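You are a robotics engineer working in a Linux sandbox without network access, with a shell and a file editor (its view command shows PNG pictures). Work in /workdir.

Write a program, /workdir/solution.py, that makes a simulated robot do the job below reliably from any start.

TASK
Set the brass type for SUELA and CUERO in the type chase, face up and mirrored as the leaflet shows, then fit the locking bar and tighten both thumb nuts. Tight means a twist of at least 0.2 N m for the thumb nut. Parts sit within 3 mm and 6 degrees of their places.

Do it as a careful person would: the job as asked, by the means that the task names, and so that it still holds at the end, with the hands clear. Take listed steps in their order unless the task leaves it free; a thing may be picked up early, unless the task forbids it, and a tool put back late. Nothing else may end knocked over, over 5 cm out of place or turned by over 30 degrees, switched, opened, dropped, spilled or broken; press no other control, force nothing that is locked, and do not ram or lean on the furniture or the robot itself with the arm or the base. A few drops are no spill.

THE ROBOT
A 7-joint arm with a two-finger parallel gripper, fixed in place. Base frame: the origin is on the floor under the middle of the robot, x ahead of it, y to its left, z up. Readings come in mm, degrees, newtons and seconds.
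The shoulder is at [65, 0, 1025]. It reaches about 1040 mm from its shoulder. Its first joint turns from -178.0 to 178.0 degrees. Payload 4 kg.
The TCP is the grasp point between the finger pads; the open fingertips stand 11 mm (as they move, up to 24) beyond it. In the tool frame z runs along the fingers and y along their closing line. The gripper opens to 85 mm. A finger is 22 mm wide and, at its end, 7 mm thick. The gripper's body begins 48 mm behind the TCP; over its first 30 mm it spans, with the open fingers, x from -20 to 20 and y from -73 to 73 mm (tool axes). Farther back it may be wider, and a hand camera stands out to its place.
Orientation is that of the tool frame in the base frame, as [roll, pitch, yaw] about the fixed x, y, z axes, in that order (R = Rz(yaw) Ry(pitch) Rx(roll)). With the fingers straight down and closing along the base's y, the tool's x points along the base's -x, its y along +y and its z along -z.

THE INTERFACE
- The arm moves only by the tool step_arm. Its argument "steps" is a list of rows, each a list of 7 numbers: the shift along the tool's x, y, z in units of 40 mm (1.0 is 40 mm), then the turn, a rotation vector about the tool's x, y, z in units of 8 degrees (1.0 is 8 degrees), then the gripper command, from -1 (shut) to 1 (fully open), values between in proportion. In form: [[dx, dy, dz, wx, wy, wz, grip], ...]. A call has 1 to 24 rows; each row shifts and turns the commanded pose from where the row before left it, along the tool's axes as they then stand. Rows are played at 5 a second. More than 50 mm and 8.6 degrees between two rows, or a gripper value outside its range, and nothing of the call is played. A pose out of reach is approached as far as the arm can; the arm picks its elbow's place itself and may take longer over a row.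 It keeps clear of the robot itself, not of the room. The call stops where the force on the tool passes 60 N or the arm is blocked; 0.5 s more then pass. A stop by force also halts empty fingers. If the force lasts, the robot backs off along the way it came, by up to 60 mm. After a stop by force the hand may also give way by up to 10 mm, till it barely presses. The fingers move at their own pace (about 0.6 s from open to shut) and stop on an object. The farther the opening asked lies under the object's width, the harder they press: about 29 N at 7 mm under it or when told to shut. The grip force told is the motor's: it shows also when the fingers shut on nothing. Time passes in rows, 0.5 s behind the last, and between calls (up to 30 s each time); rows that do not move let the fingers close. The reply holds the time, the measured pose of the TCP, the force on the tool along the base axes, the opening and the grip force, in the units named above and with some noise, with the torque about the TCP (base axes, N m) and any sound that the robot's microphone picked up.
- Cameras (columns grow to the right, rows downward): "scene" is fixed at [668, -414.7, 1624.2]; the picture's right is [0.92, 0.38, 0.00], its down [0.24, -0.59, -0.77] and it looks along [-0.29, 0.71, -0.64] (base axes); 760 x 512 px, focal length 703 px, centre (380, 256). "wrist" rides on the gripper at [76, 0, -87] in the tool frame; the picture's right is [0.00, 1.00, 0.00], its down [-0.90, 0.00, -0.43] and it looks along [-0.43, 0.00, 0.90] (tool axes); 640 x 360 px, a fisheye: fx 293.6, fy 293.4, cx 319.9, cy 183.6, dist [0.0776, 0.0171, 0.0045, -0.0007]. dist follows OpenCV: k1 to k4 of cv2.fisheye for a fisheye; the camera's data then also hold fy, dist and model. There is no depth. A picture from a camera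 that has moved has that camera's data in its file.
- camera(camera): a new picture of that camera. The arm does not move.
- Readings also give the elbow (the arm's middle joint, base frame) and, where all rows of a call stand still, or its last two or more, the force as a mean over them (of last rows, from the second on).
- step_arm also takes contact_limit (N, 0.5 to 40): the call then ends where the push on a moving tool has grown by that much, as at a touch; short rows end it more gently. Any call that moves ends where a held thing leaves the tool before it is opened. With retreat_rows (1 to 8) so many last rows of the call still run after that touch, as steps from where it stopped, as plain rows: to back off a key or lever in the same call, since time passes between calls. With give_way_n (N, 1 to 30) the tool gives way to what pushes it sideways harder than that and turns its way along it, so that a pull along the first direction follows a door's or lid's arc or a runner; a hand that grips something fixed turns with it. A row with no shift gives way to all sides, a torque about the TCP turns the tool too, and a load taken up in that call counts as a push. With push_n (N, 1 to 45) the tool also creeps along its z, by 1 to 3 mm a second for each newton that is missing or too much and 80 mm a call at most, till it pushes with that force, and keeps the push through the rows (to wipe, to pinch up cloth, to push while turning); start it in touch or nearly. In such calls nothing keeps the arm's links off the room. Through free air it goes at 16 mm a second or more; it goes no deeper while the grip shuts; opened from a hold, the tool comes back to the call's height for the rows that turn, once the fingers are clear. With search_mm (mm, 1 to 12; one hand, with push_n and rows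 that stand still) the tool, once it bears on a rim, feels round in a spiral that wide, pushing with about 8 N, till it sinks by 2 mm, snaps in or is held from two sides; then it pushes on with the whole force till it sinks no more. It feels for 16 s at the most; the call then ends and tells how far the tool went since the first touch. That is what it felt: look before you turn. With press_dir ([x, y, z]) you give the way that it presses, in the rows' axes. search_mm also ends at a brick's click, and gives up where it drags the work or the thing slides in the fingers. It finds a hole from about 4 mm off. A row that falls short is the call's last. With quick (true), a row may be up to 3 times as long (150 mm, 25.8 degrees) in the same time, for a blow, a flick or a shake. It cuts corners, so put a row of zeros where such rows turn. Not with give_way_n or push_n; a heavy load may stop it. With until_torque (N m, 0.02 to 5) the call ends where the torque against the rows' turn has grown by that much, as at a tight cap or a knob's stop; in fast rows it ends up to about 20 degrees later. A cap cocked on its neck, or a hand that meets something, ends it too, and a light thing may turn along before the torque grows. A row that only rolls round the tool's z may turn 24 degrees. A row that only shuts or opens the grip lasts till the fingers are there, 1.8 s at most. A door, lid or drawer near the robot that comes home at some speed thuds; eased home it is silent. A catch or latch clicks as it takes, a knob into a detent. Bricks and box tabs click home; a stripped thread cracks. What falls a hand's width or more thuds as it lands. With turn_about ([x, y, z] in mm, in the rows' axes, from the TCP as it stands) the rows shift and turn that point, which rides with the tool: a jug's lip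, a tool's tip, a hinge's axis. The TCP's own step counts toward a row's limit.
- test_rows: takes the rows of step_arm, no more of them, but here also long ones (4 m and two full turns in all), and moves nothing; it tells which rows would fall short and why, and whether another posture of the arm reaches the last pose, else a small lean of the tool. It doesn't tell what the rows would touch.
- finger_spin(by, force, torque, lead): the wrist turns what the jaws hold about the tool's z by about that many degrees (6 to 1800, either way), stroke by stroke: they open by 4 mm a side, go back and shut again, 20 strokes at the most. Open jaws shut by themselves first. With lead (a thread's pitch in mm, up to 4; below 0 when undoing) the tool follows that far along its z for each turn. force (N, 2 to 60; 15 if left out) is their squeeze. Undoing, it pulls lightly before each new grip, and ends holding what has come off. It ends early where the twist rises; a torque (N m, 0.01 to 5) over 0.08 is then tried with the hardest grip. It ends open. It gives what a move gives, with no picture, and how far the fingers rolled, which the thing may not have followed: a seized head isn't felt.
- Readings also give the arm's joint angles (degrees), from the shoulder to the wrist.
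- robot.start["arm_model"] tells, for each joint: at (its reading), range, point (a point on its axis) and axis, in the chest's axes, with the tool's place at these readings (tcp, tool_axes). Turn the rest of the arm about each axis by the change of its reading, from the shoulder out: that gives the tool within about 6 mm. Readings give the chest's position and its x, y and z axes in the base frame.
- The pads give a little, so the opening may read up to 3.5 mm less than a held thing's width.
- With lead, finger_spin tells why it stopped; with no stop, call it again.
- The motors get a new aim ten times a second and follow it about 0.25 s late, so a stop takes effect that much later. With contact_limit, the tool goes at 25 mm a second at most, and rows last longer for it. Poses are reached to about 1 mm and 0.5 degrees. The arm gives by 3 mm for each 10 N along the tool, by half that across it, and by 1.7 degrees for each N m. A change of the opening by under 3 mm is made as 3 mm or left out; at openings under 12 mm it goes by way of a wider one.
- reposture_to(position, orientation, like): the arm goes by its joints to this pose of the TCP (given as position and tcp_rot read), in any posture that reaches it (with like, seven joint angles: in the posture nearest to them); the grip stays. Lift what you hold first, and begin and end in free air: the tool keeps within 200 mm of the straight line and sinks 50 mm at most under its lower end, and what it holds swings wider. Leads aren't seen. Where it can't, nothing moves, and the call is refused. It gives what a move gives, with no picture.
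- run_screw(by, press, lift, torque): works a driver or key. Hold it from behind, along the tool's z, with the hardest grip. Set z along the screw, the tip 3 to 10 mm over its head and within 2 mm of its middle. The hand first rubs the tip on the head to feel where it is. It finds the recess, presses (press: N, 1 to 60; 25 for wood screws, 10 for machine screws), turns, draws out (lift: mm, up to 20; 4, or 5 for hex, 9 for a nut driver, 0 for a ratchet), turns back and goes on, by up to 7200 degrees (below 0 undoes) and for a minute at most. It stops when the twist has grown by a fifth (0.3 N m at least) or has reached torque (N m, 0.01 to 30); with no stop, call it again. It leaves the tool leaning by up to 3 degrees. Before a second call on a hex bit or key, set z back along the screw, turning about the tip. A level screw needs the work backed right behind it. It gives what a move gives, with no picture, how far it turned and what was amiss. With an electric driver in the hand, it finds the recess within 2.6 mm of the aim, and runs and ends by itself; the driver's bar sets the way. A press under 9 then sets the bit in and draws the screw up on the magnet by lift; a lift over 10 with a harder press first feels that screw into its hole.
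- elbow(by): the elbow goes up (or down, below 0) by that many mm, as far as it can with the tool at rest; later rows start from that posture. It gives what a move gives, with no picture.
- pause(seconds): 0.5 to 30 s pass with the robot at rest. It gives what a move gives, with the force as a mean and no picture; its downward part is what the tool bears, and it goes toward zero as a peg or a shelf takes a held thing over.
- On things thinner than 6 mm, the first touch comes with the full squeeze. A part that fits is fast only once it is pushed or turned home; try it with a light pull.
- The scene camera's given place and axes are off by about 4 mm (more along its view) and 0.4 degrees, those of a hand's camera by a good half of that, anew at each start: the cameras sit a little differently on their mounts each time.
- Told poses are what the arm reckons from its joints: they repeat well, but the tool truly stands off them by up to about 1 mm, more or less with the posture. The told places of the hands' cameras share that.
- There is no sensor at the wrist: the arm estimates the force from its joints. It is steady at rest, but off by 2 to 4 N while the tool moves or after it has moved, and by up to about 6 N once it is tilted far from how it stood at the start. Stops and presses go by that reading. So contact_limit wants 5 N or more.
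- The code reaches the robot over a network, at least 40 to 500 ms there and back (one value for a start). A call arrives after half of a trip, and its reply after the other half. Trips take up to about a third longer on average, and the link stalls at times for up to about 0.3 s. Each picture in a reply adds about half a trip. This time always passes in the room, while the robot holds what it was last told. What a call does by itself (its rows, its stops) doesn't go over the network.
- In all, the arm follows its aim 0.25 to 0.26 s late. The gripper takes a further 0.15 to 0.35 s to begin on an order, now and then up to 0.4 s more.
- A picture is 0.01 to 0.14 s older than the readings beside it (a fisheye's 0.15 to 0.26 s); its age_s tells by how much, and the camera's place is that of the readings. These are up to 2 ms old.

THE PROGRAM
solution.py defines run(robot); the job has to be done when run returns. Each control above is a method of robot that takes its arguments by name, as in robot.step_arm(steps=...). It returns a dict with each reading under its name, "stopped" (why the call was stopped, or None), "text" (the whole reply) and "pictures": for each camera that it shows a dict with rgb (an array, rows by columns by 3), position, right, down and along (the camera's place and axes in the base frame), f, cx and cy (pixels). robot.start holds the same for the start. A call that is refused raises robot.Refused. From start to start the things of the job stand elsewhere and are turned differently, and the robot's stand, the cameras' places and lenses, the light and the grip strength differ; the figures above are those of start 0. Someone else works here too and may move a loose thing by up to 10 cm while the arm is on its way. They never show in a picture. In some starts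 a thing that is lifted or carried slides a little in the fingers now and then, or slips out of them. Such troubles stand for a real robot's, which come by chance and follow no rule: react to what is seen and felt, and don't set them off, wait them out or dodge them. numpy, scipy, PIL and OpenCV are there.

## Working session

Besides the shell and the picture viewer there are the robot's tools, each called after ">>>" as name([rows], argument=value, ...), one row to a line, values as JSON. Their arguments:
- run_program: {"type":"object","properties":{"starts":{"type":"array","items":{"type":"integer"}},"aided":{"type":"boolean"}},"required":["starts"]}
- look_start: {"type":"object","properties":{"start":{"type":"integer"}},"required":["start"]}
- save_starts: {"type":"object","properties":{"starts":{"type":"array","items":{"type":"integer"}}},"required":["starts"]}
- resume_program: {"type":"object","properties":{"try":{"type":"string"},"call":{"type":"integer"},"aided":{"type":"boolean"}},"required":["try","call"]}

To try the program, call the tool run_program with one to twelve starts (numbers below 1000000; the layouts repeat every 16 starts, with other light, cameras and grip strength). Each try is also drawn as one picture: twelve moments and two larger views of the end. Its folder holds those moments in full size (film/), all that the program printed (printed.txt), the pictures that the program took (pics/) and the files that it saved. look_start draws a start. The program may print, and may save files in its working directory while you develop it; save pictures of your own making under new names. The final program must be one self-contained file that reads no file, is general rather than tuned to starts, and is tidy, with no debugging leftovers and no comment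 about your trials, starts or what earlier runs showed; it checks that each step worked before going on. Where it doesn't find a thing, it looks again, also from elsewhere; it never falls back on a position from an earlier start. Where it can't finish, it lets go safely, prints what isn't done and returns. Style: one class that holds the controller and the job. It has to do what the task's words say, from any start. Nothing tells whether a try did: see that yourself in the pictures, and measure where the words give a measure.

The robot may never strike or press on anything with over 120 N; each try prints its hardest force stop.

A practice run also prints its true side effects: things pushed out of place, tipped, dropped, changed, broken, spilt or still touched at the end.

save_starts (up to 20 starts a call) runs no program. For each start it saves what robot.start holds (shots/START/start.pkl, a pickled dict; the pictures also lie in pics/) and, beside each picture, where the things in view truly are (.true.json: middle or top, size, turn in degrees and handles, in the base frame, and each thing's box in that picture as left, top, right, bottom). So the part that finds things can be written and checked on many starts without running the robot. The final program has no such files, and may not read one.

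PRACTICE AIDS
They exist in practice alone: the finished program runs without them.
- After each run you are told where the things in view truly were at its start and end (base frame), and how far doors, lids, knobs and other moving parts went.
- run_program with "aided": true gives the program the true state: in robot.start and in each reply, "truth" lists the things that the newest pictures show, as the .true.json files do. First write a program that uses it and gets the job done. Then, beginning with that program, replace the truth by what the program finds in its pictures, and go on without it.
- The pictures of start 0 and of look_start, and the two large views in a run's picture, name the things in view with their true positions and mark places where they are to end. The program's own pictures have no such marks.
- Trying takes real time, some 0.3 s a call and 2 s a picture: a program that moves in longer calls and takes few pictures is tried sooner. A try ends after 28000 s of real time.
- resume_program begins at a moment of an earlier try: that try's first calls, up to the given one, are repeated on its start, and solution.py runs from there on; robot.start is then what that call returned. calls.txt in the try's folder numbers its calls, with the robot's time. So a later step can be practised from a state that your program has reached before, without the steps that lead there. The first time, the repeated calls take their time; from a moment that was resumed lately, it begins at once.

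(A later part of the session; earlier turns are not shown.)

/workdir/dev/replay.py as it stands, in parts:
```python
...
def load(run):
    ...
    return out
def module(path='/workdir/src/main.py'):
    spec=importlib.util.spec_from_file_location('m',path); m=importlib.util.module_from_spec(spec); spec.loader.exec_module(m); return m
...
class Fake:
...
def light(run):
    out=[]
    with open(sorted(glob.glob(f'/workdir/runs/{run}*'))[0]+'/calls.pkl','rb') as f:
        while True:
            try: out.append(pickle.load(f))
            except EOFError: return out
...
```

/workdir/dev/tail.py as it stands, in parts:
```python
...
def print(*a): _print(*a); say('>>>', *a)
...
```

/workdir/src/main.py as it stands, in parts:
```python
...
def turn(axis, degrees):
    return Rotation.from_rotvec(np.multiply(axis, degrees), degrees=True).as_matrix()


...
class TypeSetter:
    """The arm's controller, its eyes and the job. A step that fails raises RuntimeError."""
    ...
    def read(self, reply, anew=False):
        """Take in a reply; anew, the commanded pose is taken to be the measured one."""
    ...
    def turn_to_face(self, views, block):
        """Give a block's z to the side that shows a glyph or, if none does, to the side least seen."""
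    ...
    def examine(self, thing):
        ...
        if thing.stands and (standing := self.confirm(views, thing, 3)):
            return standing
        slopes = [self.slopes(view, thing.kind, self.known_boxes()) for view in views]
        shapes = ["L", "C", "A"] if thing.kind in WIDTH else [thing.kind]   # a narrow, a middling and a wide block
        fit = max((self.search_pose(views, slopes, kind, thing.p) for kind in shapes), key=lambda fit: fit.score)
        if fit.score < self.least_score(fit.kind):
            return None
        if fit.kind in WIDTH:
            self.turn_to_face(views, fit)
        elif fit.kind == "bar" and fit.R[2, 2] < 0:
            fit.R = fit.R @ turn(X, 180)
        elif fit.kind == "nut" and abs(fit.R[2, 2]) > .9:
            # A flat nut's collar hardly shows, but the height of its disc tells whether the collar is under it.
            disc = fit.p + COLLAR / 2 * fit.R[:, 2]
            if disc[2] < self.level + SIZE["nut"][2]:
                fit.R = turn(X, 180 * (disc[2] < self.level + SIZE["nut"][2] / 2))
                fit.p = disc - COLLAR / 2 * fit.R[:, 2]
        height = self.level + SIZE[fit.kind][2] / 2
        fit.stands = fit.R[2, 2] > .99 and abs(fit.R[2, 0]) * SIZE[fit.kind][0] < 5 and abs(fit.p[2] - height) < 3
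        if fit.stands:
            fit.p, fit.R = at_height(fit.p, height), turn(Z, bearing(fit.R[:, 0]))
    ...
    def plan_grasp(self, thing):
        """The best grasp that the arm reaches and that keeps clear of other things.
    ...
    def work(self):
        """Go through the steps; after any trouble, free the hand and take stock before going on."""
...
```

```bash
cd /workdir && for r in 031_start98 031_start99 031_start101; do echo "#### $r"; grep -v -E "hover|check_chase|lower|recognise|review_rows True|stroke|press_on|take held.*final True" runs/$r/log.txt | grep -v -E "seated [SUEACO] True|set_letter ===== [SUEACO]|fetch_letter [SUEC]"| cut -c1-220; done
```

```text
#### 031_start98
28 t45 calibrate chase[427.47 441.71 749.7 ] y-45.0 s0.94 level 740.2 mount [-0.77 -1.03  2.15 -0.22  0.17 -0.11]
43 t78 survey M1.95 L1.93 R1.91 C1.89 T1.88 O1.87 E1.86 U1.86 U1.85 E1.82 nut1.78 S1.76 A1.75 nut1.65 bar1.62 missing []
126 t219 fetch_letter L
FORCED short L
142 t243 seated L True packed -12.0 [-14.85  18.84  14.  ] yaw -0.2 s0.90
142 t243 set_letter ===== L [-14.85  19.    14.  ]
147 t251 fetch_letter L
161 t269 seated L True packed -12.0 [-12.39  18.89  14.  ] yaw -0.3 s0.91
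161 t269 set_letter ===== L [-12.39  19.    14.  ]
172 t288 fetch_letter A
250 t417 take held [ 0.48 -0.   21.07] final False lean [ 0.25  0.4  -0.88] open 14.0 F 33.3 J [ 18.  55.  -3.  65. -22.  39.  53.]
plan_parking 1 [585.69 248.81 751.7 ] at [716.84 332.19 832.38]
plan_parking 2 [225.69 548.81 751.7 ] at [342.69 526.68 929.29]
plan_parking 3 [385.69 288.81 751.7 ] at [512.48 356.65 929.11]
269 t452 park E[722.45 341.28 751.7 ] y147.7 s0.96 (err [ 0.4  0.3 -0.3] -0) z [0. 0. 1.] lean [ 0.26  0.4  -0.88] J [ 23.  55.   6.  66. -35.  41.  61.]
313 t526 fetch_letter R
FORCED short R
329 t559 seated R False packed -13.1 [-19.96 -18.84  14.  ] yaw 0.0 s0.88
333 t562 seated R False packed -13.1 [-19.14 -18.51  14.  ] yaw 5.8 s0.74
339 t576 seated R False packed -13.1 [-18.75 -18.8   14.  ] yaw -2.0 s0.59
>>> Trouble: R is not seated
358 t611 survey M1.94 nut1.92 T1.89 O1.88 nut1.65 bar1.63 missing ['R']
358 t611 suspects R[405.19 437.2  763.7 ] y-44.9 (err [ 5.2 -5.8 -0.3] 0) C[400.54 442.93 764.55] y-43.8 s51.27 (err [-37.5  37.9   0.6] 1)
373 t642 examine C[401.93 440.43 766.37] y-45.7 s50.05 (err [-36.1  35.4   2.4] -1) stands False z [ 0.06 -0.01  1.  ]
378 t653 take held [-5.03 -0.   27.51] final False lean [ 0.07  0.07 -0.99] open 20.2 F 32.8 J [ 46.  42. -12.  87.  13.  46.  72.]
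plan_parking 4 [385.69 288.81 751.7 ] at [396.72 441.88 832.22]
plan_parking 5 [225.69 568.81 751.7 ] at [342.95 526.29 929.28]
388 t668 park C[225.69 568.81 751.7 ] y-32.5 (err [-212.3  163.8  -12.3] 13) z [-0. -0.  1.] lean [ 0.04 -0.02 -1.  ] J [ 69.  51. -13.  69.  15.  62.  63.]
403 t691 examine R[223.42 570.87 751.7 ] y-34.5 (err [ 0.4 -0.1 -0.3] -1) stands True z [0. 0. 1.]
418 t724 survey Rinf M1.95 nut1.92 T1.89 O1.88 nut1.65 bar1.64 missing []
437 t753 fetch_letter R
451 t772 seated R True packed -13.1 [-14.56 -19.14  14.  ] yaw 0.2 s0.89
451 t772 set_letter ===== R [-14.56 -19.    14.  ]
461 t787 fetch_letter O
>>> The job is done.
#### 031_start99
28 t49 calibrate chase[462.94 336.01 749.6 ] y-45.1 s0.93 level 740.1 mount [ 0.17  1.42 -0.95 -0.2  -0.09 -0.24]
43 t98 survey L1.95 nut1.94 C1.94 E1.92 M1.90 O1.90 T1.89 S1.87 A1.86 E1.82 nut1.82 U1.81 U1.81 R1.81 bar1.71 missing []
126 t259 fetch_letter L
FORCED short L
142 t296 seated L True packed -12.0 [-14.18  18.55  14.  ] yaw -1.2 s0.88
142 t296 set_letter ===== L [-14.18  19.    14.  ]
147 t306 fetch_letter L
161 t328 seated L True packed -12.0 [-13.17  19.22  14.  ] yaw 0.3 s0.86
161 t328 set_letter ===== L [-13.17  19.    14.  ]
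172 t347 take held [-0.66  0.   16.6 ] final False lean [-0.    0.01 -1.  ] open 18.5 F 34.5 J [ 30.  58.   9.  51.  -9.  71. -88.]
plan_parking 1 [686.8  171.85 751.6 ] at [646.63 294.48 832.18]
plan_parking 2 [306.8  311.85 751.6 ] at [378.34 420.95 929.09]
plan_parking 3 [626.8  231.85 751.6 ] at [547.61 251.07 929.13]
189 t381 park A[666.42 329.22 751.6 ] y23.8 s0.96 (err [ 0.4 -0.8 -0.4] -0) z [0. 0. 1.] lean [ 0.  0. -1.] J [ 32.  65.  12.  37. -11.  79. -91.]
200 t399 take held [-1.21 -0.   15.69] final False lean [ 0.   -0.01 -1.  ] open 18.5 F 34.9 J [ 31.  59.  12.  51. -10.  72. -88.]
plan_parking 4 [686.8  211.85 751.6 ] at [645.71 294.96 831.86]
plan_parking 5 [306.8  311.85 751.6 ] at [378.18 420.08 929.09]
210 t419 park A[306.8  311.85 751.6 ] y43.7 (err [-0.2  0.9 -0.4] -0) z [0. 0. 1.] lean [ 0.  0. -1.] J [ 56.  29.   7. 114.  -6.  37. -92.]
220 t438 fetch_letter A
271 t543 take held [ 0.64  0.   21.72] final False lean [ 0.45  0.12 -0.88] open 16.7 F 34.4 J [21. 55.  7. 66. -8. 32.  3.]
plan_parking 6 [686.8  211.85 751.6 ] at [785.27 226.14 832.02]
   !275 step_arm [676.9, 208.9, 799.6] 0.0 stopped in row 3: the held thing left the tool; the commanded pose is now the measured one
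>>> Trouble: U slipped out of the fingers
297 t612 survey nut1.95 M1.91 O1.90 T1.89 E1.83 R1.81 nut1.76 bar1.71 missing ['U']
297 t612 suspects C[711.23 173.93 747.02] y121.3 s86.59 (err [ 238.2 -125.1  -17. ] 166) C[703.21 179.26 756.12] y-79.5 s68.42 (err [ 230.2 -119.7   -7.9] -34) C[827.78  70.22 752.99] y152.8 s16.02 (err [ 354.8 -228.8  -
312 t652 examine C[710.85 174.75 749.37] y-18.7 s115.80 (err [ 237.8 -124.3  -14.6] 26) stands False z [ 0.62 -0.78 -0.03]
319 t668 take held [-0.54  0.   19.64] final False lean [-0.02 -0.02 -1.  ] open 20.0 F 34.4 J [ 18.  63.   9.  41.  -7.  78. -64.]
plan_parking 7 [666.8  211.85 748.1 ] at [711.62 174.89 832.23]
326 t684 park C[666.8  211.85 748.1 ] y18.5 (err [193.8 -87.1 -15.9] 63) z [ 0.3  -0.95  0.  ] lean [ 0.01 -0.04 -1.  ] J [ 26.  57.  14.  55. -10.  69. -87.]
341 t710 examine L[666.37 212.33 749.64] y109.4 s119.86 (err [ 198.4 -145.7  -14.4] 154) stands False z [ 0.31 -0.95 -0.09]
346 t722 take held [-0.37  0.   20.76] final False lean [-0.01  0.   -1.  ] open 20.0 F 34.9 J [19. 57. -1. 54.  1. 69. 89.]
plan_parking 8 [686.8  171.85 746.6 ] at [666.44 212.53 832.34]
353 t736 park L[686.8  171.85 746.6 ] y17.5 (err [ 218.8 -186.1  -17.4] 62) z [ 0.25 -0.97 -0.  ] lean [ 0.02 -0.08 -1.  ] J [19. 58.  3. 52.  2. 70. 86.]
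368 t765 examine L[686.75 172.45 749.81] y-56.7 s122.60 (err [ 218.8 -185.5  -14.2] -12) stands False z [ 0.25 -0.96 -0.07]
373 t778 take held [-0.58 -0.   20.68] final False lean [-0.02 -0.01 -1.  ] open 20.0 F 35.1 J [ 23.  60.  22.  51. -20.  74. -81.]
plan_parking 9 [626.8  211.85 746.6 ] at [687.09 172.11 832.18]
380 t791 park L[626.8  211.85 746.6 ] y9.9 (err [ 158.8 -146.1  -17.4] 55) z [ 0.34 -0.94 -0.  ] lean [ 0.02 -0.06 -1.  ] J [ 33.  52.  23.  67. -16.  64. -82.]
395 t818 examine L[627.03 210.76 749.87] y110.2 s129.01 (err [ 159.  -147.2  -14.1] 155) stands False z [ 0.33 -0.94 -0.07]
400 t831 take held [ 0.23 -0.   21.23] final False lean [-0. -0. -1.] open 20.0 F 36.1 J [20. 51. -0. 67.  0. 62. 89.]
plan_parking 10 [526.8  171.85 746.6 ] at [627.44 210.89 832.15]
407 t846 park L[526.8  171.85 746.6 ] y20.7 (err [  58.8 -186.1  -17.4] 66) z [ 0.33 -0.94 -0.  ] lean [ 0.02 -0.06 -1.  ] J [23. 39.  2. 93.  4. 48. 85.]
422 t872 examine C[527.38 170.77 749.2 ] y116.0 s127.08 (err [  54.4 -128.2  -14.8] 161) stands False z [ 0.34 -0.94 -0.03]
429 t889 take held [ 1.29  0.   26.38] final False lean [-0.19  0.54 -0.82] open 20.0 F 34.9 J [-18.  52. -31.  87. -11.  56. -67.]
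plan_parking 11 [626.8  231.85 751.6 ] at [532.17 157.78 832.11]
436 t904 park C[626.8  231.85 751.6 ] y-68.2 (err [153.8 -67.1 -12.4] -23) z [-0. -0.  1.] lean [ 0.31 -0.78 -0.55] J [  53.   73.   18.   47.   34.   88. -122.]
455 t944 examine U[626.95 232.08 751.6 ] y111.5 (err [-0.   0.1 -0.4] -0) stands True z [0. 0. 1.]
470 t985 survey Uinf nut1.95 M1.91 O1.90 T1.89 E1.83 R1.82 nut1.76 bar1.71 missing []
>>> Trouble: the fingers missed R
562 t1182 survey nut1.92 M1.90 O1.90 T1.89 nut1.88 R1.88 bar1.71 missing []
577 t1215 examine R[398.38 223.16 751.6 ] y80.7 (err [-0.6  0.2 -0.4] -0) stands True z [0. 0. 1.]
595 t1248 fetch_letter R
FORCED short R
611 t1283 seated R False packed -13.1 [-19.23 -18.5   14.  ] yaw 4.9 s0.77
615 t1288 seated R False packed -13.1 [-20.34 -18.65  14.  ] yaw -1.0 s0.88
621 t1303 seated R False packed -13.1 [-18.71 -18.26  14.  ] yaw -1.6 s0.54
>>> Trouble: R is not seated
640 t1355 survey nut1.92 nut1.90 M1.90 O1.89 T1.88 bar1.71 missing ['R']
640 t1355 suspects R[440.72 331.73 763.6 ] y-45.1 (err [ 4.7 -5.3 -0.4] -0) C[435.14 335.57 765.13] y-48.8 s26.71 (err [-37.9  36.6   1.1] -4) C[816.65  77.32 761.13] y-177.5 s15.26 (err [ 343.7 -221.7   -2.9] -132) C[68
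655 t1392 examine L[437.   335.31 766.34] y135.6 s47.23 (err [-31.  -22.7   2.3] -179) stands False z [ 0.07 -0.04  1.  ]
660 t1404 take held [ 4.62  0.   27.08] final False lean [ 0.08  0.08 -0.99] open 20.0 F 34.7 J [ 44.  36.   4. 100.  -5.  38. -82.]
plan_parking 12 [306.8  311.85 751.6 ] at [431.95 336.42 832.26]
667 t1417 park L[306.8  311.85 751.6 ] y145.9 (err [-161.2  -46.1  -12.4] -169) z [0. 0. 1.] lean [ 0.07 -0.04 -1.  ] J [ 62.  29.   7. 114.   2.  37. -91.]
684 t1445 examine R[304.69 312.71 751.6 ] y-35.1 (err [-0.3 -0.3 -0.4] -0) stands True z [0. 0. 1.]
699 t1485 survey Rinf nut1.94 M1.91 nut1.90 O1.90 T1.88 bar1.73 missing []
   !717 step_arm [301.1, 314.9, 832.3] 0.0 stopped in row 4: the held thing left the tool; the commanded pose is now the measured one
>>> Trouble: R slipped out of the fingers
736 t1562 survey nut1.95 M1.90 T1.89 O1.89 nut1.76 bar1.71 missing ['R']
736 t1562 suspects C[252.76 228.26 747.72] y-25.0 s68.58 (err [-220.2  -70.7  -16.3] 20) C[684.18 -29.23 749.05] y-111.1 s12.58 (err [ 211.2 -328.2  -15. ] -66) C[830.01  97.8  737.26] y-49.2 s11.90 (err [ 357.  -201.2  
751 t1599 examine L[254.09 230.   748.64] y61.0 s129.13 (err [-213.9 -128.   -15.4] 106) stands False z [ 0.59  0.8  -0.12]
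759 t1618 take held [-0.36  0.   20.37] final False lean [ 0.02 -0.01 -1.  ] open 20.0 F 34.4 J [ 32.  26. -21. 124.  19.  33. -13.]
plan_parking 13 [306.8  311.85 746.6 ] at [288.68 250.39 832.06]
766 t1632 park L[306.8  311.85 746.6 ] y-38.4 (err [-161.2  -46.1  -17.4] 7) z [ 0.53  0.85 -0.  ] lean [ 0.06  0.1  -0.99] J [ 34.  28. -22. 120.  20.  28. -13.]
785 t1665 examine L[307.64 312.24 748.54] y-121.5 s129.42 (err [-160.4  -45.8  -15.5] -77) stands False z [ 0.52  0.85 -0.08]
792 t1683 take held [-0.16 -0.   20.66] final False lean [ 0.  0. -1.] open 20.0 F 34.7 J [ 37.  31. -20. 113.  17.  39. -10.]
plan_parking 14 [206.8  351.85 746.6 ] at [307.43 312.2  832.12]
799 t1698 park L[206.8  351.85 746.6 ] y167.1 (err [-261.2   -6.1  -17.4] -148) z [0.27 0.96 0.  ] lean [ 0.02  0.08 -1.  ] J [ 49.  28. -24. 120.  21.  31. -13.]
818 t1731 examine L[206.96 352.51 748.66] y65.8 s130.53 (err [-261.    -5.5  -15.3] 111) stands False z [ 0.24  0.97 -0.07]
825 t1750 take held [ 1.97  0.   26.6 ] final False lean [-0.15 -0.55 -0.82] open 20.0 F 35.1 J [ 60.  54. -20.  78.  15.  87.  -6.]
plan_parking 15 [626.8  231.85 751.6 ] at [210.37 365.78 832.12]
832 t1767 park L[626.8  231.85 751.6 ] y-74.3 (err [ 158.8 -126.1  -12.4] -29) z [0. 0. 1.] lean [-0.23  0.82 -0.52] J [-24.  82. -62.  56.   5.  72. 101.]
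849 t1800 examine R[626.24 233.04 751.6 ] y105.0 (err [ 0.2  0.  -0.4] -1) stands True z [0. 0. 1.]
864 t1849 survey Rinf nut1.95 M1.91 nut1.90 O1.90 T1.89 bar1.71 missing []
882 t1882 fetch_letter R
898 t1917 seated R True packed -13.1 [-13.83 -18.9   14.  ] yaw -0.0 s0.93
898 t1917 set_letter ===== R [-13.83 -19.    14.  ]
908 t1937 fetch_letter O
>>> The job is done.
#### 031_start101
28 t53 calibrate chase[357.28 442.14 749.4 ] y-45.2 s0.89 level 739.9 mount [ 2.39  1.66  2.52 -0.38 -0.36  0.25]
43 t91 survey M1.94 E1.93 R1.92 S1.90 U1.89 A1.89 T1.89 C1.88 L1.84 nut1.83 U1.80 O1.77 bar1.75 nut1.68 E1.66 missing []
   !75 step_arm [257.6, 533.5, 828.3] 0.0 stopped in row 4: the held thing left the tool; the commanded pose is now the measured one
>>> Trouble: U slipped out of the fingers
95 t210 survey M1.94 E1.93 R1.93 A1.89 T1.88 C1.88 nut1.86 L1.84 U1.81 O1.77 nut1.76 bar1.71 E1.66 missing ['U']
95 t210 suspects C[239.86 531.42 748.74] y-61.4 s98.54 (err [23.9 48.4 -3.3] 26) C[240.01 582.62 756.24] y39.7 s14.50 (err [24.  99.6  4.2] 127)
110 t249 examine L[240.04 530.04 749.59] y70.3 s128.21 (err [ -58.  -197.    -2.4] 4) stands False z [-0.71 -0.7  -0.03]
117 t266 take held [-0.23 -0.   21.41] final False lean [-0.01  0.01 -1.  ] open 20.1 F 44.3 J [ 63.  46. -14.  79.  12.  56. 145.]
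plan_parking 1 [175.6  423.06 746.4 ] at [239.89 529.81 832.11]
plan_parking 2 [155.6  543.06 746.4 ] at [272.79 526.65 928.66]
plan_parking 3 [495.6  263.06 746.4 ] at [442.   356.46 928.83]
136 t305 park L[240.04 530.04 749.59] y70.3 s128.21 (err [ -58.  -197.    -2.4] 4) z [-0.71 -0.7  -0.03] lean [-0.01  0.01 -1.  ] J [ 61.  47. -18.  79.  15.  56. 143.]
153 t335 examine L[240.71 531.32 749.37] y82.5 s128.39 (err [ -57.3 -195.7   -2.6] 17) stands False z [-0.74 -0.67 -0.02]
160 t352 take held [ 0.2  -0.   21.65] final False lean [ 0.01  0.01 -1.  ] open 23.7 F 43.8 J [  73.   45.    3.   80.   -2.   54. -118.]
plan_parking 4 [215.6  403.06 746.4 ] at [240.1  530.68 831.88]
plan_parking 5 [155.6  543.06 746.4 ] at [272.53 526.22 929.07]
170 t372 park L[155.6  543.06 746.4 ] y-147.6 (err [-142.4 -183.9   -5.6] 146) z [-0.85 -0.53  0.  ] lean [ 0.01 -0.01 -1.  ] J [  83.   45.    5.   80.   -4.   56. -136.]
187 t403 examine C[155.73 542.6  748.97] y-155.2 s132.51 (err [-60.3  59.6  -3. ] -68) stands False z [-0.85 -0.52 -0.07]
194 t420 take held [-0.43 -0.   19.64] final False lean [ 0.01 -0.01 -1.  ] open 20.1 F 44.0 J [ 80.  45.  -0.  80.   1.  55. 131.]
plan_parking 6 [155.6  423.06 747.9 ] at [155.47 542.89 832.07]
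201 t434 park C[155.6  423.06 747.9 ] y-62.7 (err [-60.4 -59.9  -4.1] 24) z [-0.87 -0.49 -0.  ] lean [-0.07 -0.03 -1.  ] J [ 73.  34.  -3. 103.  -2.  45. 136.]
220 t466 examine L[154.6  423.2  749.38] y-160.1 s133.84 (err [-143.4 -303.8   -2.6] 134) stands False z [-0.88 -0.48 -0.07]
228 t492 take held [ 1.84 -0.   25.36] final False lean [ 0.51  0.27 -0.82] open 20.1 F 44.0 J [ 95.  35.  -5. 120.  75.  37.  44.]
plan_parking 7 [155.6  543.06 751.4 ] at [162.55 451.74 831.84]
235 t508 park L[155.6  543.06 751.4 ] y-17.1 (err [-142.4 -183.9   -0.6] -83) z [0. 0. 1.] lean [-0.82  0.25 -0.52] J [ 27.  76. -55.  73.  -3.  64. 108.]
252 t538 examine U[154.63 544.57 751.4 ] y163.7 (err [-0.4  0.6 -0.6] -0) stands True z [0. 0. 1.]
267 t576 survey Uinf M1.94 E1.93 R1.93 A1.89 T1.88 C1.88 nut1.86 L1.84 U1.81 O1.78 nut1.76 bar1.75 E1.66 missing []
336 t711 take held [ 0.44 -0.   22.97] final False lean [ 0.25  0.53 -0.81] open 20.1 F 43.4 J [ 76.  48.   6.  88.   5.   9. -14.]
plan_parking 8 [155.6  543.06 751.4 ] at [292.56 674.25 831.92]
343 t729 park L[155.6  543.06 751.4 ] y49.6 (err [ 0.6  0.1 -0.6] -0) z [-0. -0.  1.] lean [ 0.38  0.44 -0.81] J [  89.   37.   -7.  116.   90.   28. -128.]
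351 t743 fetch_letter L
FORCED short L
367 t770 seated L True packed -12.0 [-14.5   18.45  14.  ] yaw -0.6 s0.87
367 t770 set_letter ===== L [-14.5  19.   14. ]
372 t780 fetch_letter L
386 t802 seated L True packed -12.0 [-13.2   19.06  14.  ] yaw -0.7 s0.87
386 t802 set_letter ===== L [-13.2  19.   14. ]
396 t820 fetch_letter A
452 t921 take held [ 0.33 -0.   16.5 ] final False lean [ 0.  0. -1.] open 16.8 F 43.9 J [ 57.  28.  -4. 115.   3.  36. -91.]
plan_parking 9 [215.6  423.06 751.4 ] at [254.43 335.17 831.89]
459 t934 park U[215.6  423.06 751.4 ] y-108.2 (err [-0.4  0.1 -0.6] 1) z [0. 0. 1.] lean [-0. -0. -1.] J [ 66.  35.  -5. 103.   4.  43. -92.]
>>> Trouble: U slipped out of the fingers
   !475 step_arm [345.7, 426.7, 829.4] 0.0 stopped in row 1: the held thing left the tool; the commanded pose is now the measured one
>>> Trouble: stopped in row 1: the held thing left the tool; the commanded pose is now the measured one
495 t1014 survey M1.94 R1.92 T1.88 nut1.86 O1.78 E1.77 bar1.73 nut1.65 missing ['U']
495 t1014 suspects C[349.06 425.22 764.79] y136.3 s24.68 (err [-17.9  20.2   0.8] -179) C[240.51 582.32 756.79] y-110.7 s13.33 (err [-126.5  177.3   -7.2] -66)
510 t1051 examine C[348.18 423.14 763.81] y-46.5 s45.11 (err [-18.8  18.1  -0.2] -1) stands False z [0.13 0.15 0.98]
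   !516 step_arm [328.6, 410.3, 792.2] 0.0 stopped in row 1: the held thing left the tool; the commanded pose is now the measured one
>>> Trouble: stopped in row 1: the held thing left the tool; the commanded pose is now the measured one
538 t1122 survey M1.94 R1.92 T1.88 nut1.78 O1.77 bar1.74 nut1.68 missing ['U', 'E']
538 t1122 suspects C[350.29 424.15 760.19] y153.1 s11.35 (err [-16.7  19.2  -3.8] -162)
553 t1158 examine L[355.9  416.81 766.41] y-45.2 s34.06 (err [ -6.1 -48.2   2.4] -0) stands False z [ 0.02 -0.04  1.  ]
558 t1170 take held [-9.1  -0.   27.23] final False lean [ 0.06  0.06 -1.  ] open 20.4 F 44.1 J [ 49.  38. -11.  96.  12.  42.  68.]
plan_parking 10 [335.6  263.06 751.4 ] at [348.14 421.94 831.84]
565 t1184 park L[335.6  263.06 751.4 ] y-56.2 (err [ -26.4 -201.9  -12.6] -11) z [-0. -0.  1.] lean [ 0.03 -0.04 -1.  ] J [ 41.  29.  -8. 115.  11.  37.  67.]
580 t1208 examine U[333.85 264.43 751.4 ] y-58.2 (err [-0.1  0.4 -0.6] -1) stands True z [0. 0. 1.]
597 t1252 survey Uinf M1.94 R1.92 T1.89 nut1.84 O1.77 E1.77 nut1.77 bar1.74 missing []
664 t1369 fetch_letter R
FORCED short R
678 t1391 seated R False packed -13.1 [-19.31 -19.25  14.  ] yaw -0.7 s0.93
682 t1396 seated R False packed -13.1 [-19.39 -19.28  14.  ] yaw -1.4 s0.95
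688 t1411 seated R False packed -13.1 [-18.73 -19.16  14.  ] yaw 0.1 s0.87
>>> Trouble: R is not seated
707 t1457 survey M1.94 T1.89 nut1.84 O1.77 bar1.74 nut1.65 missing ['R']
707 t1457 suspects R[334.66 438.12 763.4 ] y-45.2 (err [ 4.7 -3.9 -0.6] -0) C[331.16 442.96 764.89] y136.0 s35.08 (err [-35.8  38.    0.9] -179)
722 t1491 examine C[332.61 439.36 765.36] y-134.5 s46.92 (err [-34.4  34.4   1.4] -89) stands False z [-0.09 -0.07  0.99]
727 t1503 take held [-8.73 -0.   24.13] final False lean [ 0.08  0.08 -0.99] open 20.4 F 44.4 J [ 52.  38. -12.  96.  14.  40.  65.]
plan_parking 11 [355.6  283.06 751.4 ] at [324.41 443.87 831.87]
734 t1517 park C[355.6  283.06 751.4 ] y-148.6 (err [ -11.4 -121.9  -12.6] -104) z [-0. -0.  1.] lean [-0.    0.01 -1.  ] J [ 36.  31. -11. 111.   8.  39.  69.]
749 t1541 examine R[352.9  285.88 751.4 ] y-58.9 (err [-0.1 -0.1 -0.6] 0) stands True z [0. 0. 1.]
766 t1585 survey Rinf M1.94 T1.89 nut1.86 O1.78 bar1.74 nut1.71 missing []
784 t1618 fetch_letter R
798 t1642 seated R True packed -13.1 [-14.26 -18.96  14.  ] yaw -0.1 s0.91
798 t1642 set_letter ===== R [-14.26 -19.    14.  ]
807 t1657 fetch_letter O
>>> The job is done.
```

```bash
cd /workdir && cat > /tmp/p.py <<'E'
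import sys; sys.path.insert(0,'/workdir/dev')
from replay import *
import os; os.chdir('/tmp')
calls=load('031_start99') if 0 else None
from state import *
m=module()
calls=light('031_start99')
class Lazy(dict):
    def __getitem__(s,k):
        v=dict.__getitem__(s,k); return cv2.imdecode(v,1) if k=='rgb' else v
for n,k,r in calls:
    if r.get('pictures'): r['pictures']={c:Lazy(v) for c,v in r['pictures'].items()}
T=m.TypeSetter(Fake(calls,437))
pp=m.TypeSetter.plan_parking; cnt=[0]; dump=[]
import copy
def snap(T): return copy.deepcopy({k:v for k,v in T.__dict__.items() if k not in('robot','glyphs','outlines','solids')})
def plan(T):
    cnt[0]+=1; r=pp(T)
    if r:
        g=T.plan_grasp(r[0]); print(T.robot.i,'park',r[0].kind,r[0].p,'next grasp cost',round(g.cost),'lean',g.R[:,2],flush=True)
    dump.append(('park',T.robot.i,snap(T),r))
    return None if cnt[0]<=4 else r
m.TypeSetter.plan_parking=plan
gf=m.TypeSetter.grasp_for
def grasp_for(T,th):
    g=gf(T,th)
    if not th.stands: print(T.robot.i,'   grasp',th.kind,th.p,th.R[:,2],round(g.cost),g.R[:,2],len(T.missed),flush=True); dump.append(('grasp',T.robot.i,snap(T),copy.deepcopy(th)))
    return g
m.TypeSetter.grasp_for=grasp_for
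try: T.work()
except Stop as e: print('stop',T.robot.i,e)
pickle.dump(dump,open('/tmp/dump.pkl','wb'))
E
time python3 /tmp/p.py
```

```text
174 park A [686.8  171.85 751.6 ] next grasp cost 1 lean [ 0. -0. -1.]
177 park A [306.8  311.85 751.6 ] next grasp cost 1 lean [ 0. -0. -1.]
182 park A [626.8  231.85 751.6 ] next grasp cost 1 lean [-0.  0. -1.]
202 park A [686.8  211.85 751.6 ] next grasp cost 1 lean [-0.  0. -1.]
205 park A [306.8  311.85 751.6 ] next grasp cost 1 lean [-0.  0. -1.]
273 park U [686.8  211.85 751.6 ] next grasp cost 1 lean [ 0.  0. -1.]
Trouble: U slipped out of the fingers
312    grasp C [710.85 174.75 749.37] [ 0.62 -0.78 -0.03] 92 [-0.02 -0.01 -1.  ] 0
321 park C [666.8  211.85 748.1 ] next grasp cost 41 lean [-0.17  0.55 -0.82]
341    grasp L [666.37 212.33 749.64] [ 0.31 -0.95 -0.09] 90 [-0. -0. -1.] 0
348 park L [686.8  171.85 746.6 ] next grasp cost 42 lean [-0.14  0.56 -0.82]
368    grasp L [686.75 172.45 749.81] [ 0.25 -0.96 -0.07] 92 [-0.02 -0.01 -1.  ] 0
375 park L [626.8  211.85 746.6 ] next grasp cost 41 lean [-0.19  0.54 -0.82]
395    grasp L [627.03 210.76 749.87] [ 0.33 -0.94 -0.07] 90 [-0. -0. -1.] 0
402 park L [526.8  171.85 746.6 ] next grasp cost 42 lean [-0.19  0.54 -0.82]
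422    grasp C [527.38 170.77 749.2 ] [ 0.34 -0.94 -0.03] 41 [-0.2   0.54 -0.82] 0
431 park C [626.8  231.85 751.6 ] next grasp cost 0 lean [-0. -0. -1.]
stop 437 
real	1m23.801s
user	1m28.126s
sys	0m1.076s
```

```bash
cd /workdir && python3 - <<'E'
p='src/main.py'; s=open(p).read()
def rep(a,b,n=1):
    global s
    assert s.count(a)==n,(s.count(a),a); s=s.replace(a,b)
rep('''            self.turn_to_face(views, fit)
''','''            self.turn_to_face(views, fit)
            up = max([*fit.R.T, *-fit.R.T], key=lambda axis: axis[2])
            if up[2] > .99:     # a block that seems to lean so little lies flat
                fit.R = turn(np.cross(up, Z), np.degrees(1)) @ fit.R
''')
open(p,'w').write(s)
E
cat > /tmp/p2.py <<'E'
import sys; sys.path.insert(0,'/workdir/dev')
from replay import *
m=module(); calls=light('031_start99')
for n,k,r in calls[:1]: r['pictures']={c:{**v,'rgb':cv2.imdecode(v['rgb'],1)} for c,v in r['pictures'].items()}
T=m.TypeSetter(Fake(calls))
for what,i,st,fit in pickle.load(open('/tmp/dump.pkl','rb')):
    if what!='grasp': continue
    T.__dict__.update(st)
    up = max([*fit.R.T, *-fit.R.T], key=lambda axis: axis[2])
    if up[2]>.99: fit.R = m.turn(np.cross(up, m.Z), np.degrees(1)) @ fit.R
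    g=T.plan_grasp(fit); print(i,up[2].round(4),fit.R[2],round(g.cost),g.R[:,2],g.p)
E
python3 /tmp/p2.py; grep -n "def fetch_letter" -B12 -A30 src/main.py; sed -n '/def take_stock/,/def fetch(/p' src/main.py
```

```text
312 0.9992 [ 1.  0. -0.] 90 [-0. -0. -1.] [710.85 174.75 769.37]
341 0.9963 [-1. -0. -0.] 42 [-0.18  0.54 -0.82] [670.68 199.25 773.11]
368 0.9973 [ 1.  0. -0.] 41 [-0.15  0.55 -0.82] [690.26 159.14 773.28]
395 0.9975 [-1. -0. -0.] 42 [-0.19  0.54 -0.82] [631.64 197.79 773.34]
422 0.9994 [-1. -0. -0.] 41 [-0.19  0.54 -0.82] [532.04 157.82 771.17]
1257-            view = self.look()
1258-            if self.check_chase(view) and self.seated(view, part):
1259-                return True
1260-        return False
1261-
1262-    def review_rows(self):
1263-        """Tell whether the open end of each row is in order; a letter that is not counts as loose again."""
1264-        ends = [] if any(part.kind == "bar" for part in self.fitted) else [self.letters_in(row)[-1:] for row in ROWS]
1265-        unseated = [self.unfit(part) for part in itertools.chain(*ends) if not self.look_at_letter(part)]
1266-        self.unseated += unseated
1267-        return not unseated
1268-
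1269:    def fetch_letter(self, row):
1270-        """Take the next letter of a row or, if the one before it leaves too little room for the last, that one."""
1271-        before = self.letters_in(row)
1272-        if len(before) < len(row.word) - 1 or before[-1].packed - before[-1].p[0] < 1.8:
1273-            return self.fetch(row.word[len(before)])
1274-        letter = self.unfit(before[-1])
1275-        self.unseated.append(letter)
1276-        self.take(Record(kind=letter.kind, p=letter.p, R=letter.R, stands=True))
1277-        self.unseated.pop()
1278-        if not self.held.final:
1279-            raise RuntimeError(f"{letter.kind} could not be taken upright")
1280-
1281-    def set_letter(self, row):
1282-        """Set a letter of a row: into the pocket, along it up to its neighbour, and down."""
1283-        self.fetch_letter(row)
1284-        before, char = self.letters_in(row), self.held.kind
1285-        half, tops = WIDTH[char] / 2, SIZE[char][2] - POCKET_DEPTH
1286-        end = before[-1].p[0] - WIDTH[before[-1].kind] / 2 if before else row.half
1287-        packed = row.half - sum(WIDTH[part.kind] for part in before) - half
1288-        entry = end - half - min(4, (end + row.half) / 2 - half)
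1289-        view = self.hover(entry - 5, row.y)
1290-        fits = self.fit_blocks(view, [self.held_pose()], np.array([[*self.R[:, 0], 0, 0, 0]]))
1291-        shift = (fits[0].p - self.held_pose().p) @ self.R[:, 0] if fits else np.inf
1292-        if abs(shift) > 4 or fits[0].score < .45:
1293-            raise RuntimeError(f"{char} has shifted in the fingers")
1294-        self.held.p[0] += shift
1295-        sight = self.held.p - self.eye
1296-        self.glide(*self.held_for(entry, row.y, tops + 10), step=6)
1297-        for along, across in ((0, 0), (0, .6), (0, -.6), (.9, 0), (.9, .6), (.9, -.6), (-.9, 0), (0, 1.2), (0, -1.2)):
1298-            if not self.lower(entry + along, row.y + across, 0, -POCKET_DEPTH - 7):
1299-                raise RuntimeError(f"{char} touches nothing in its pocket")
    def take_stock(self):
        """Find all loose parts anew, stand up those that have fallen, and see that the set letters are in place."""
        before, self.loose, close = [thing for thing in self.loose if thing.sure], [], False
        for _ in range(8):
            views = self.survey(close)
            self.loose += [thing for thing in before
                           if thing.kind in self.missing() and not self.among(thing, self.loose)]
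            for thing in self.loose:
                thing.sure = thing.sure or thing.plain and not self.handled or self.among(thing, before)
                if thing.sure:
                    self.bench |= (abs((self.map_cells() - thing.p) @ thing.R) < SIZE[thing.kind] / 2 + 20).all(-1)
            for doubtful in [thing for thing in self.loose if not thing.sure]:
                self.stand_up(doubtful)
            if self.missing() and (self.handled or close) and any(map(self.stand_up, self.suspects(views))):
                continue
            if not self.review_rows():
                continue
            if not self.missing():
                self.unseated = []
                return
            if close:
                break
            close = True
        raise RuntimeError("not found: " + ", ".join(self.missing().elements()))

    def fetch(self, kind):
```

```bash
cd /workdir && awk 'length>120' src/main.py; cp src/main.py dev/main_v032.py && cp src/main.py solution.py && python3 -c "import solution" && diff dev/main_v029.py solution.py | grep '^>' | cut -c3-
```

```text
        self.map_middle, self.back, self.depth = SHOULDER, X, np.inf    # the open bench ends that far back
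        self.mirages = []           # parts seen or suspected from afar that a close look did not bear out
        self.unseated = []          # letters that were last in the chase, but not as they should be
        misread = [thing for thing in self.mirages if thing.stands]
        return [thing for thing in found if self.in_range(thing.p, 130) and not self.among(thing, misread)
        found.sort(key=lambda fit: (self.among(fit, self.mirages), -fit.score / self.least_score(fit.kind)))
        return [thing for thing in self.unseated if thing.kind in self.missing()] + found[:4]
            up = max([*fit.R.T, *-fit.R.T], key=lambda axis: axis[2])
            if up[2] > .99:     # a block that seems to lean so little lies flat
                fit.R = turn(np.cross(up, Z), np.degrees(1)) @ fit.R
                cost += 12 * min(lift, max(0, over_foot + 9 - height))  # a shallow grasp is apt to miss
                           width=width, final=grasp.final, origin=(thing, grasp.p, grasp.R))
    def plan_parking(self):
        """A bare spot in sight where the held thing rests as near to upright as can be and is easy to take again.

        Returns the thing as it would lie there and the hand's pose for that, or None."""
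                pose = self.hand_for(p, R)
                swing = self.wrist(*pose)[1] - self.wrist(self.aim, self.aim_R)[1]
                if space > 20 and abs(swing) < 140 and self.reachable(*pose):
        least, plan = np.inf, None
                least, plan = cost, (option, *pose)
        return plan

    def park(self):
        """Put the held thing down on a bare spot or, if none shows wherever the arm stands, where it came from."""
        self.rise()
        plan = self.plan_parking()
        for x in (-120, 120):
            if not plan:
                above = self.within_reach(self.in_chase(x, 0, 170))
                self.travel(above, self.along_rows(above)[0])
                plan = self.plan_parking()
        parked, goal, hand = plan or self.held.origin
        move = self.glide if plan else self.travel
        move(at_height(goal, self.level + CARRY), hand)
                self.mirages += [] if turns else [thing]
            for doubtful in [thing for thing in self.loose if not thing.sure]:
                self.stand_up(doubtful)
                self.unseated = []
    def unfit(self, part):
        """Strike a part off those in the chase; returns it as a loose thing at its place there."""
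        self.fitted = [other for other in self.fitted if other is not part]
        return Record(kind=part.kind, p=self.chase.p + self.chase.R @ part.p, R=self.chase.R, stands=False)

        for short in (0, 3):
            block = Record(kind=part.kind, p=self.chase.p + self.chase.R @ (part.p - short * X), R=self.chase.R)
            for fit in self.fit_blocks(view, [block], face_only=True):
                x, y, _ = (fit.p - self.chase.p) @ self.chase.R
                if (fit.score > .7 and abs(y - part.row.y) < 2 and abs(x - part.packed) < 4
                        and abs(turn_between(block.R, fit.R)[2]) < 6):
                    part.p[0] = x
                    return True
        unseated = [self.unfit(part) for part in itertools.chain(*ends) if not self.look_at_letter(part)]
        self.unseated += unseated
    def fetch_letter(self, row):
        """Take the next letter of a row or, if the one before it leaves too little room for the last, that one."""
        if len(before) < len(row.word) - 1 or before[-1].packed - before[-1].p[0] < 1.8:
            return self.fetch(row.word[len(before)])
        letter = self.unfit(before[-1])
        self.unseated.append(letter)
        self.take(Record(kind=letter.kind, p=letter.p, R=letter.R, stands=True))
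        self.unseated.pop()
        if not self.held.final:
            raise RuntimeError(f"{letter.kind} could not be taken upright")

    def set_letter(self, row):
        """Set a letter of a row: into the pocket, along it up to its neighbour, and down."""
        self.fetch_letter(row)
        before, char = self.letters_in(row), self.held.kind
            self.unseated.append(self.unfit(part))
                self.unfit(nut)
        if self.held and self.held.final:
            self.list_as_standing(self.park())
        elif self.held:
            self.park()
        self.rise()
        self.grip(50)

    def draw_back(self):
        """End with the hand empty and well above the work."""
                self.free_hand()
                self.glide(self.within_reach(at_height(self.aim, max(self.aim[2], self.level + 200))))
                return
            except (RuntimeError, ValueError, self.robot.Refused) as trouble:
                print(f"While drawing back: {trouble}")
        measured, in_order, fewest, tries = False, False, np.inf, 0
        while self.steps_left() and tries < 9:
            tries += 1
                    self.free_hand()
            except (RuntimeError, ValueError, self.robot.Refused) as trouble:
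                in_order = False
                fewest, tries = len(self.steps_left()), 0
        self.draw_back()
```

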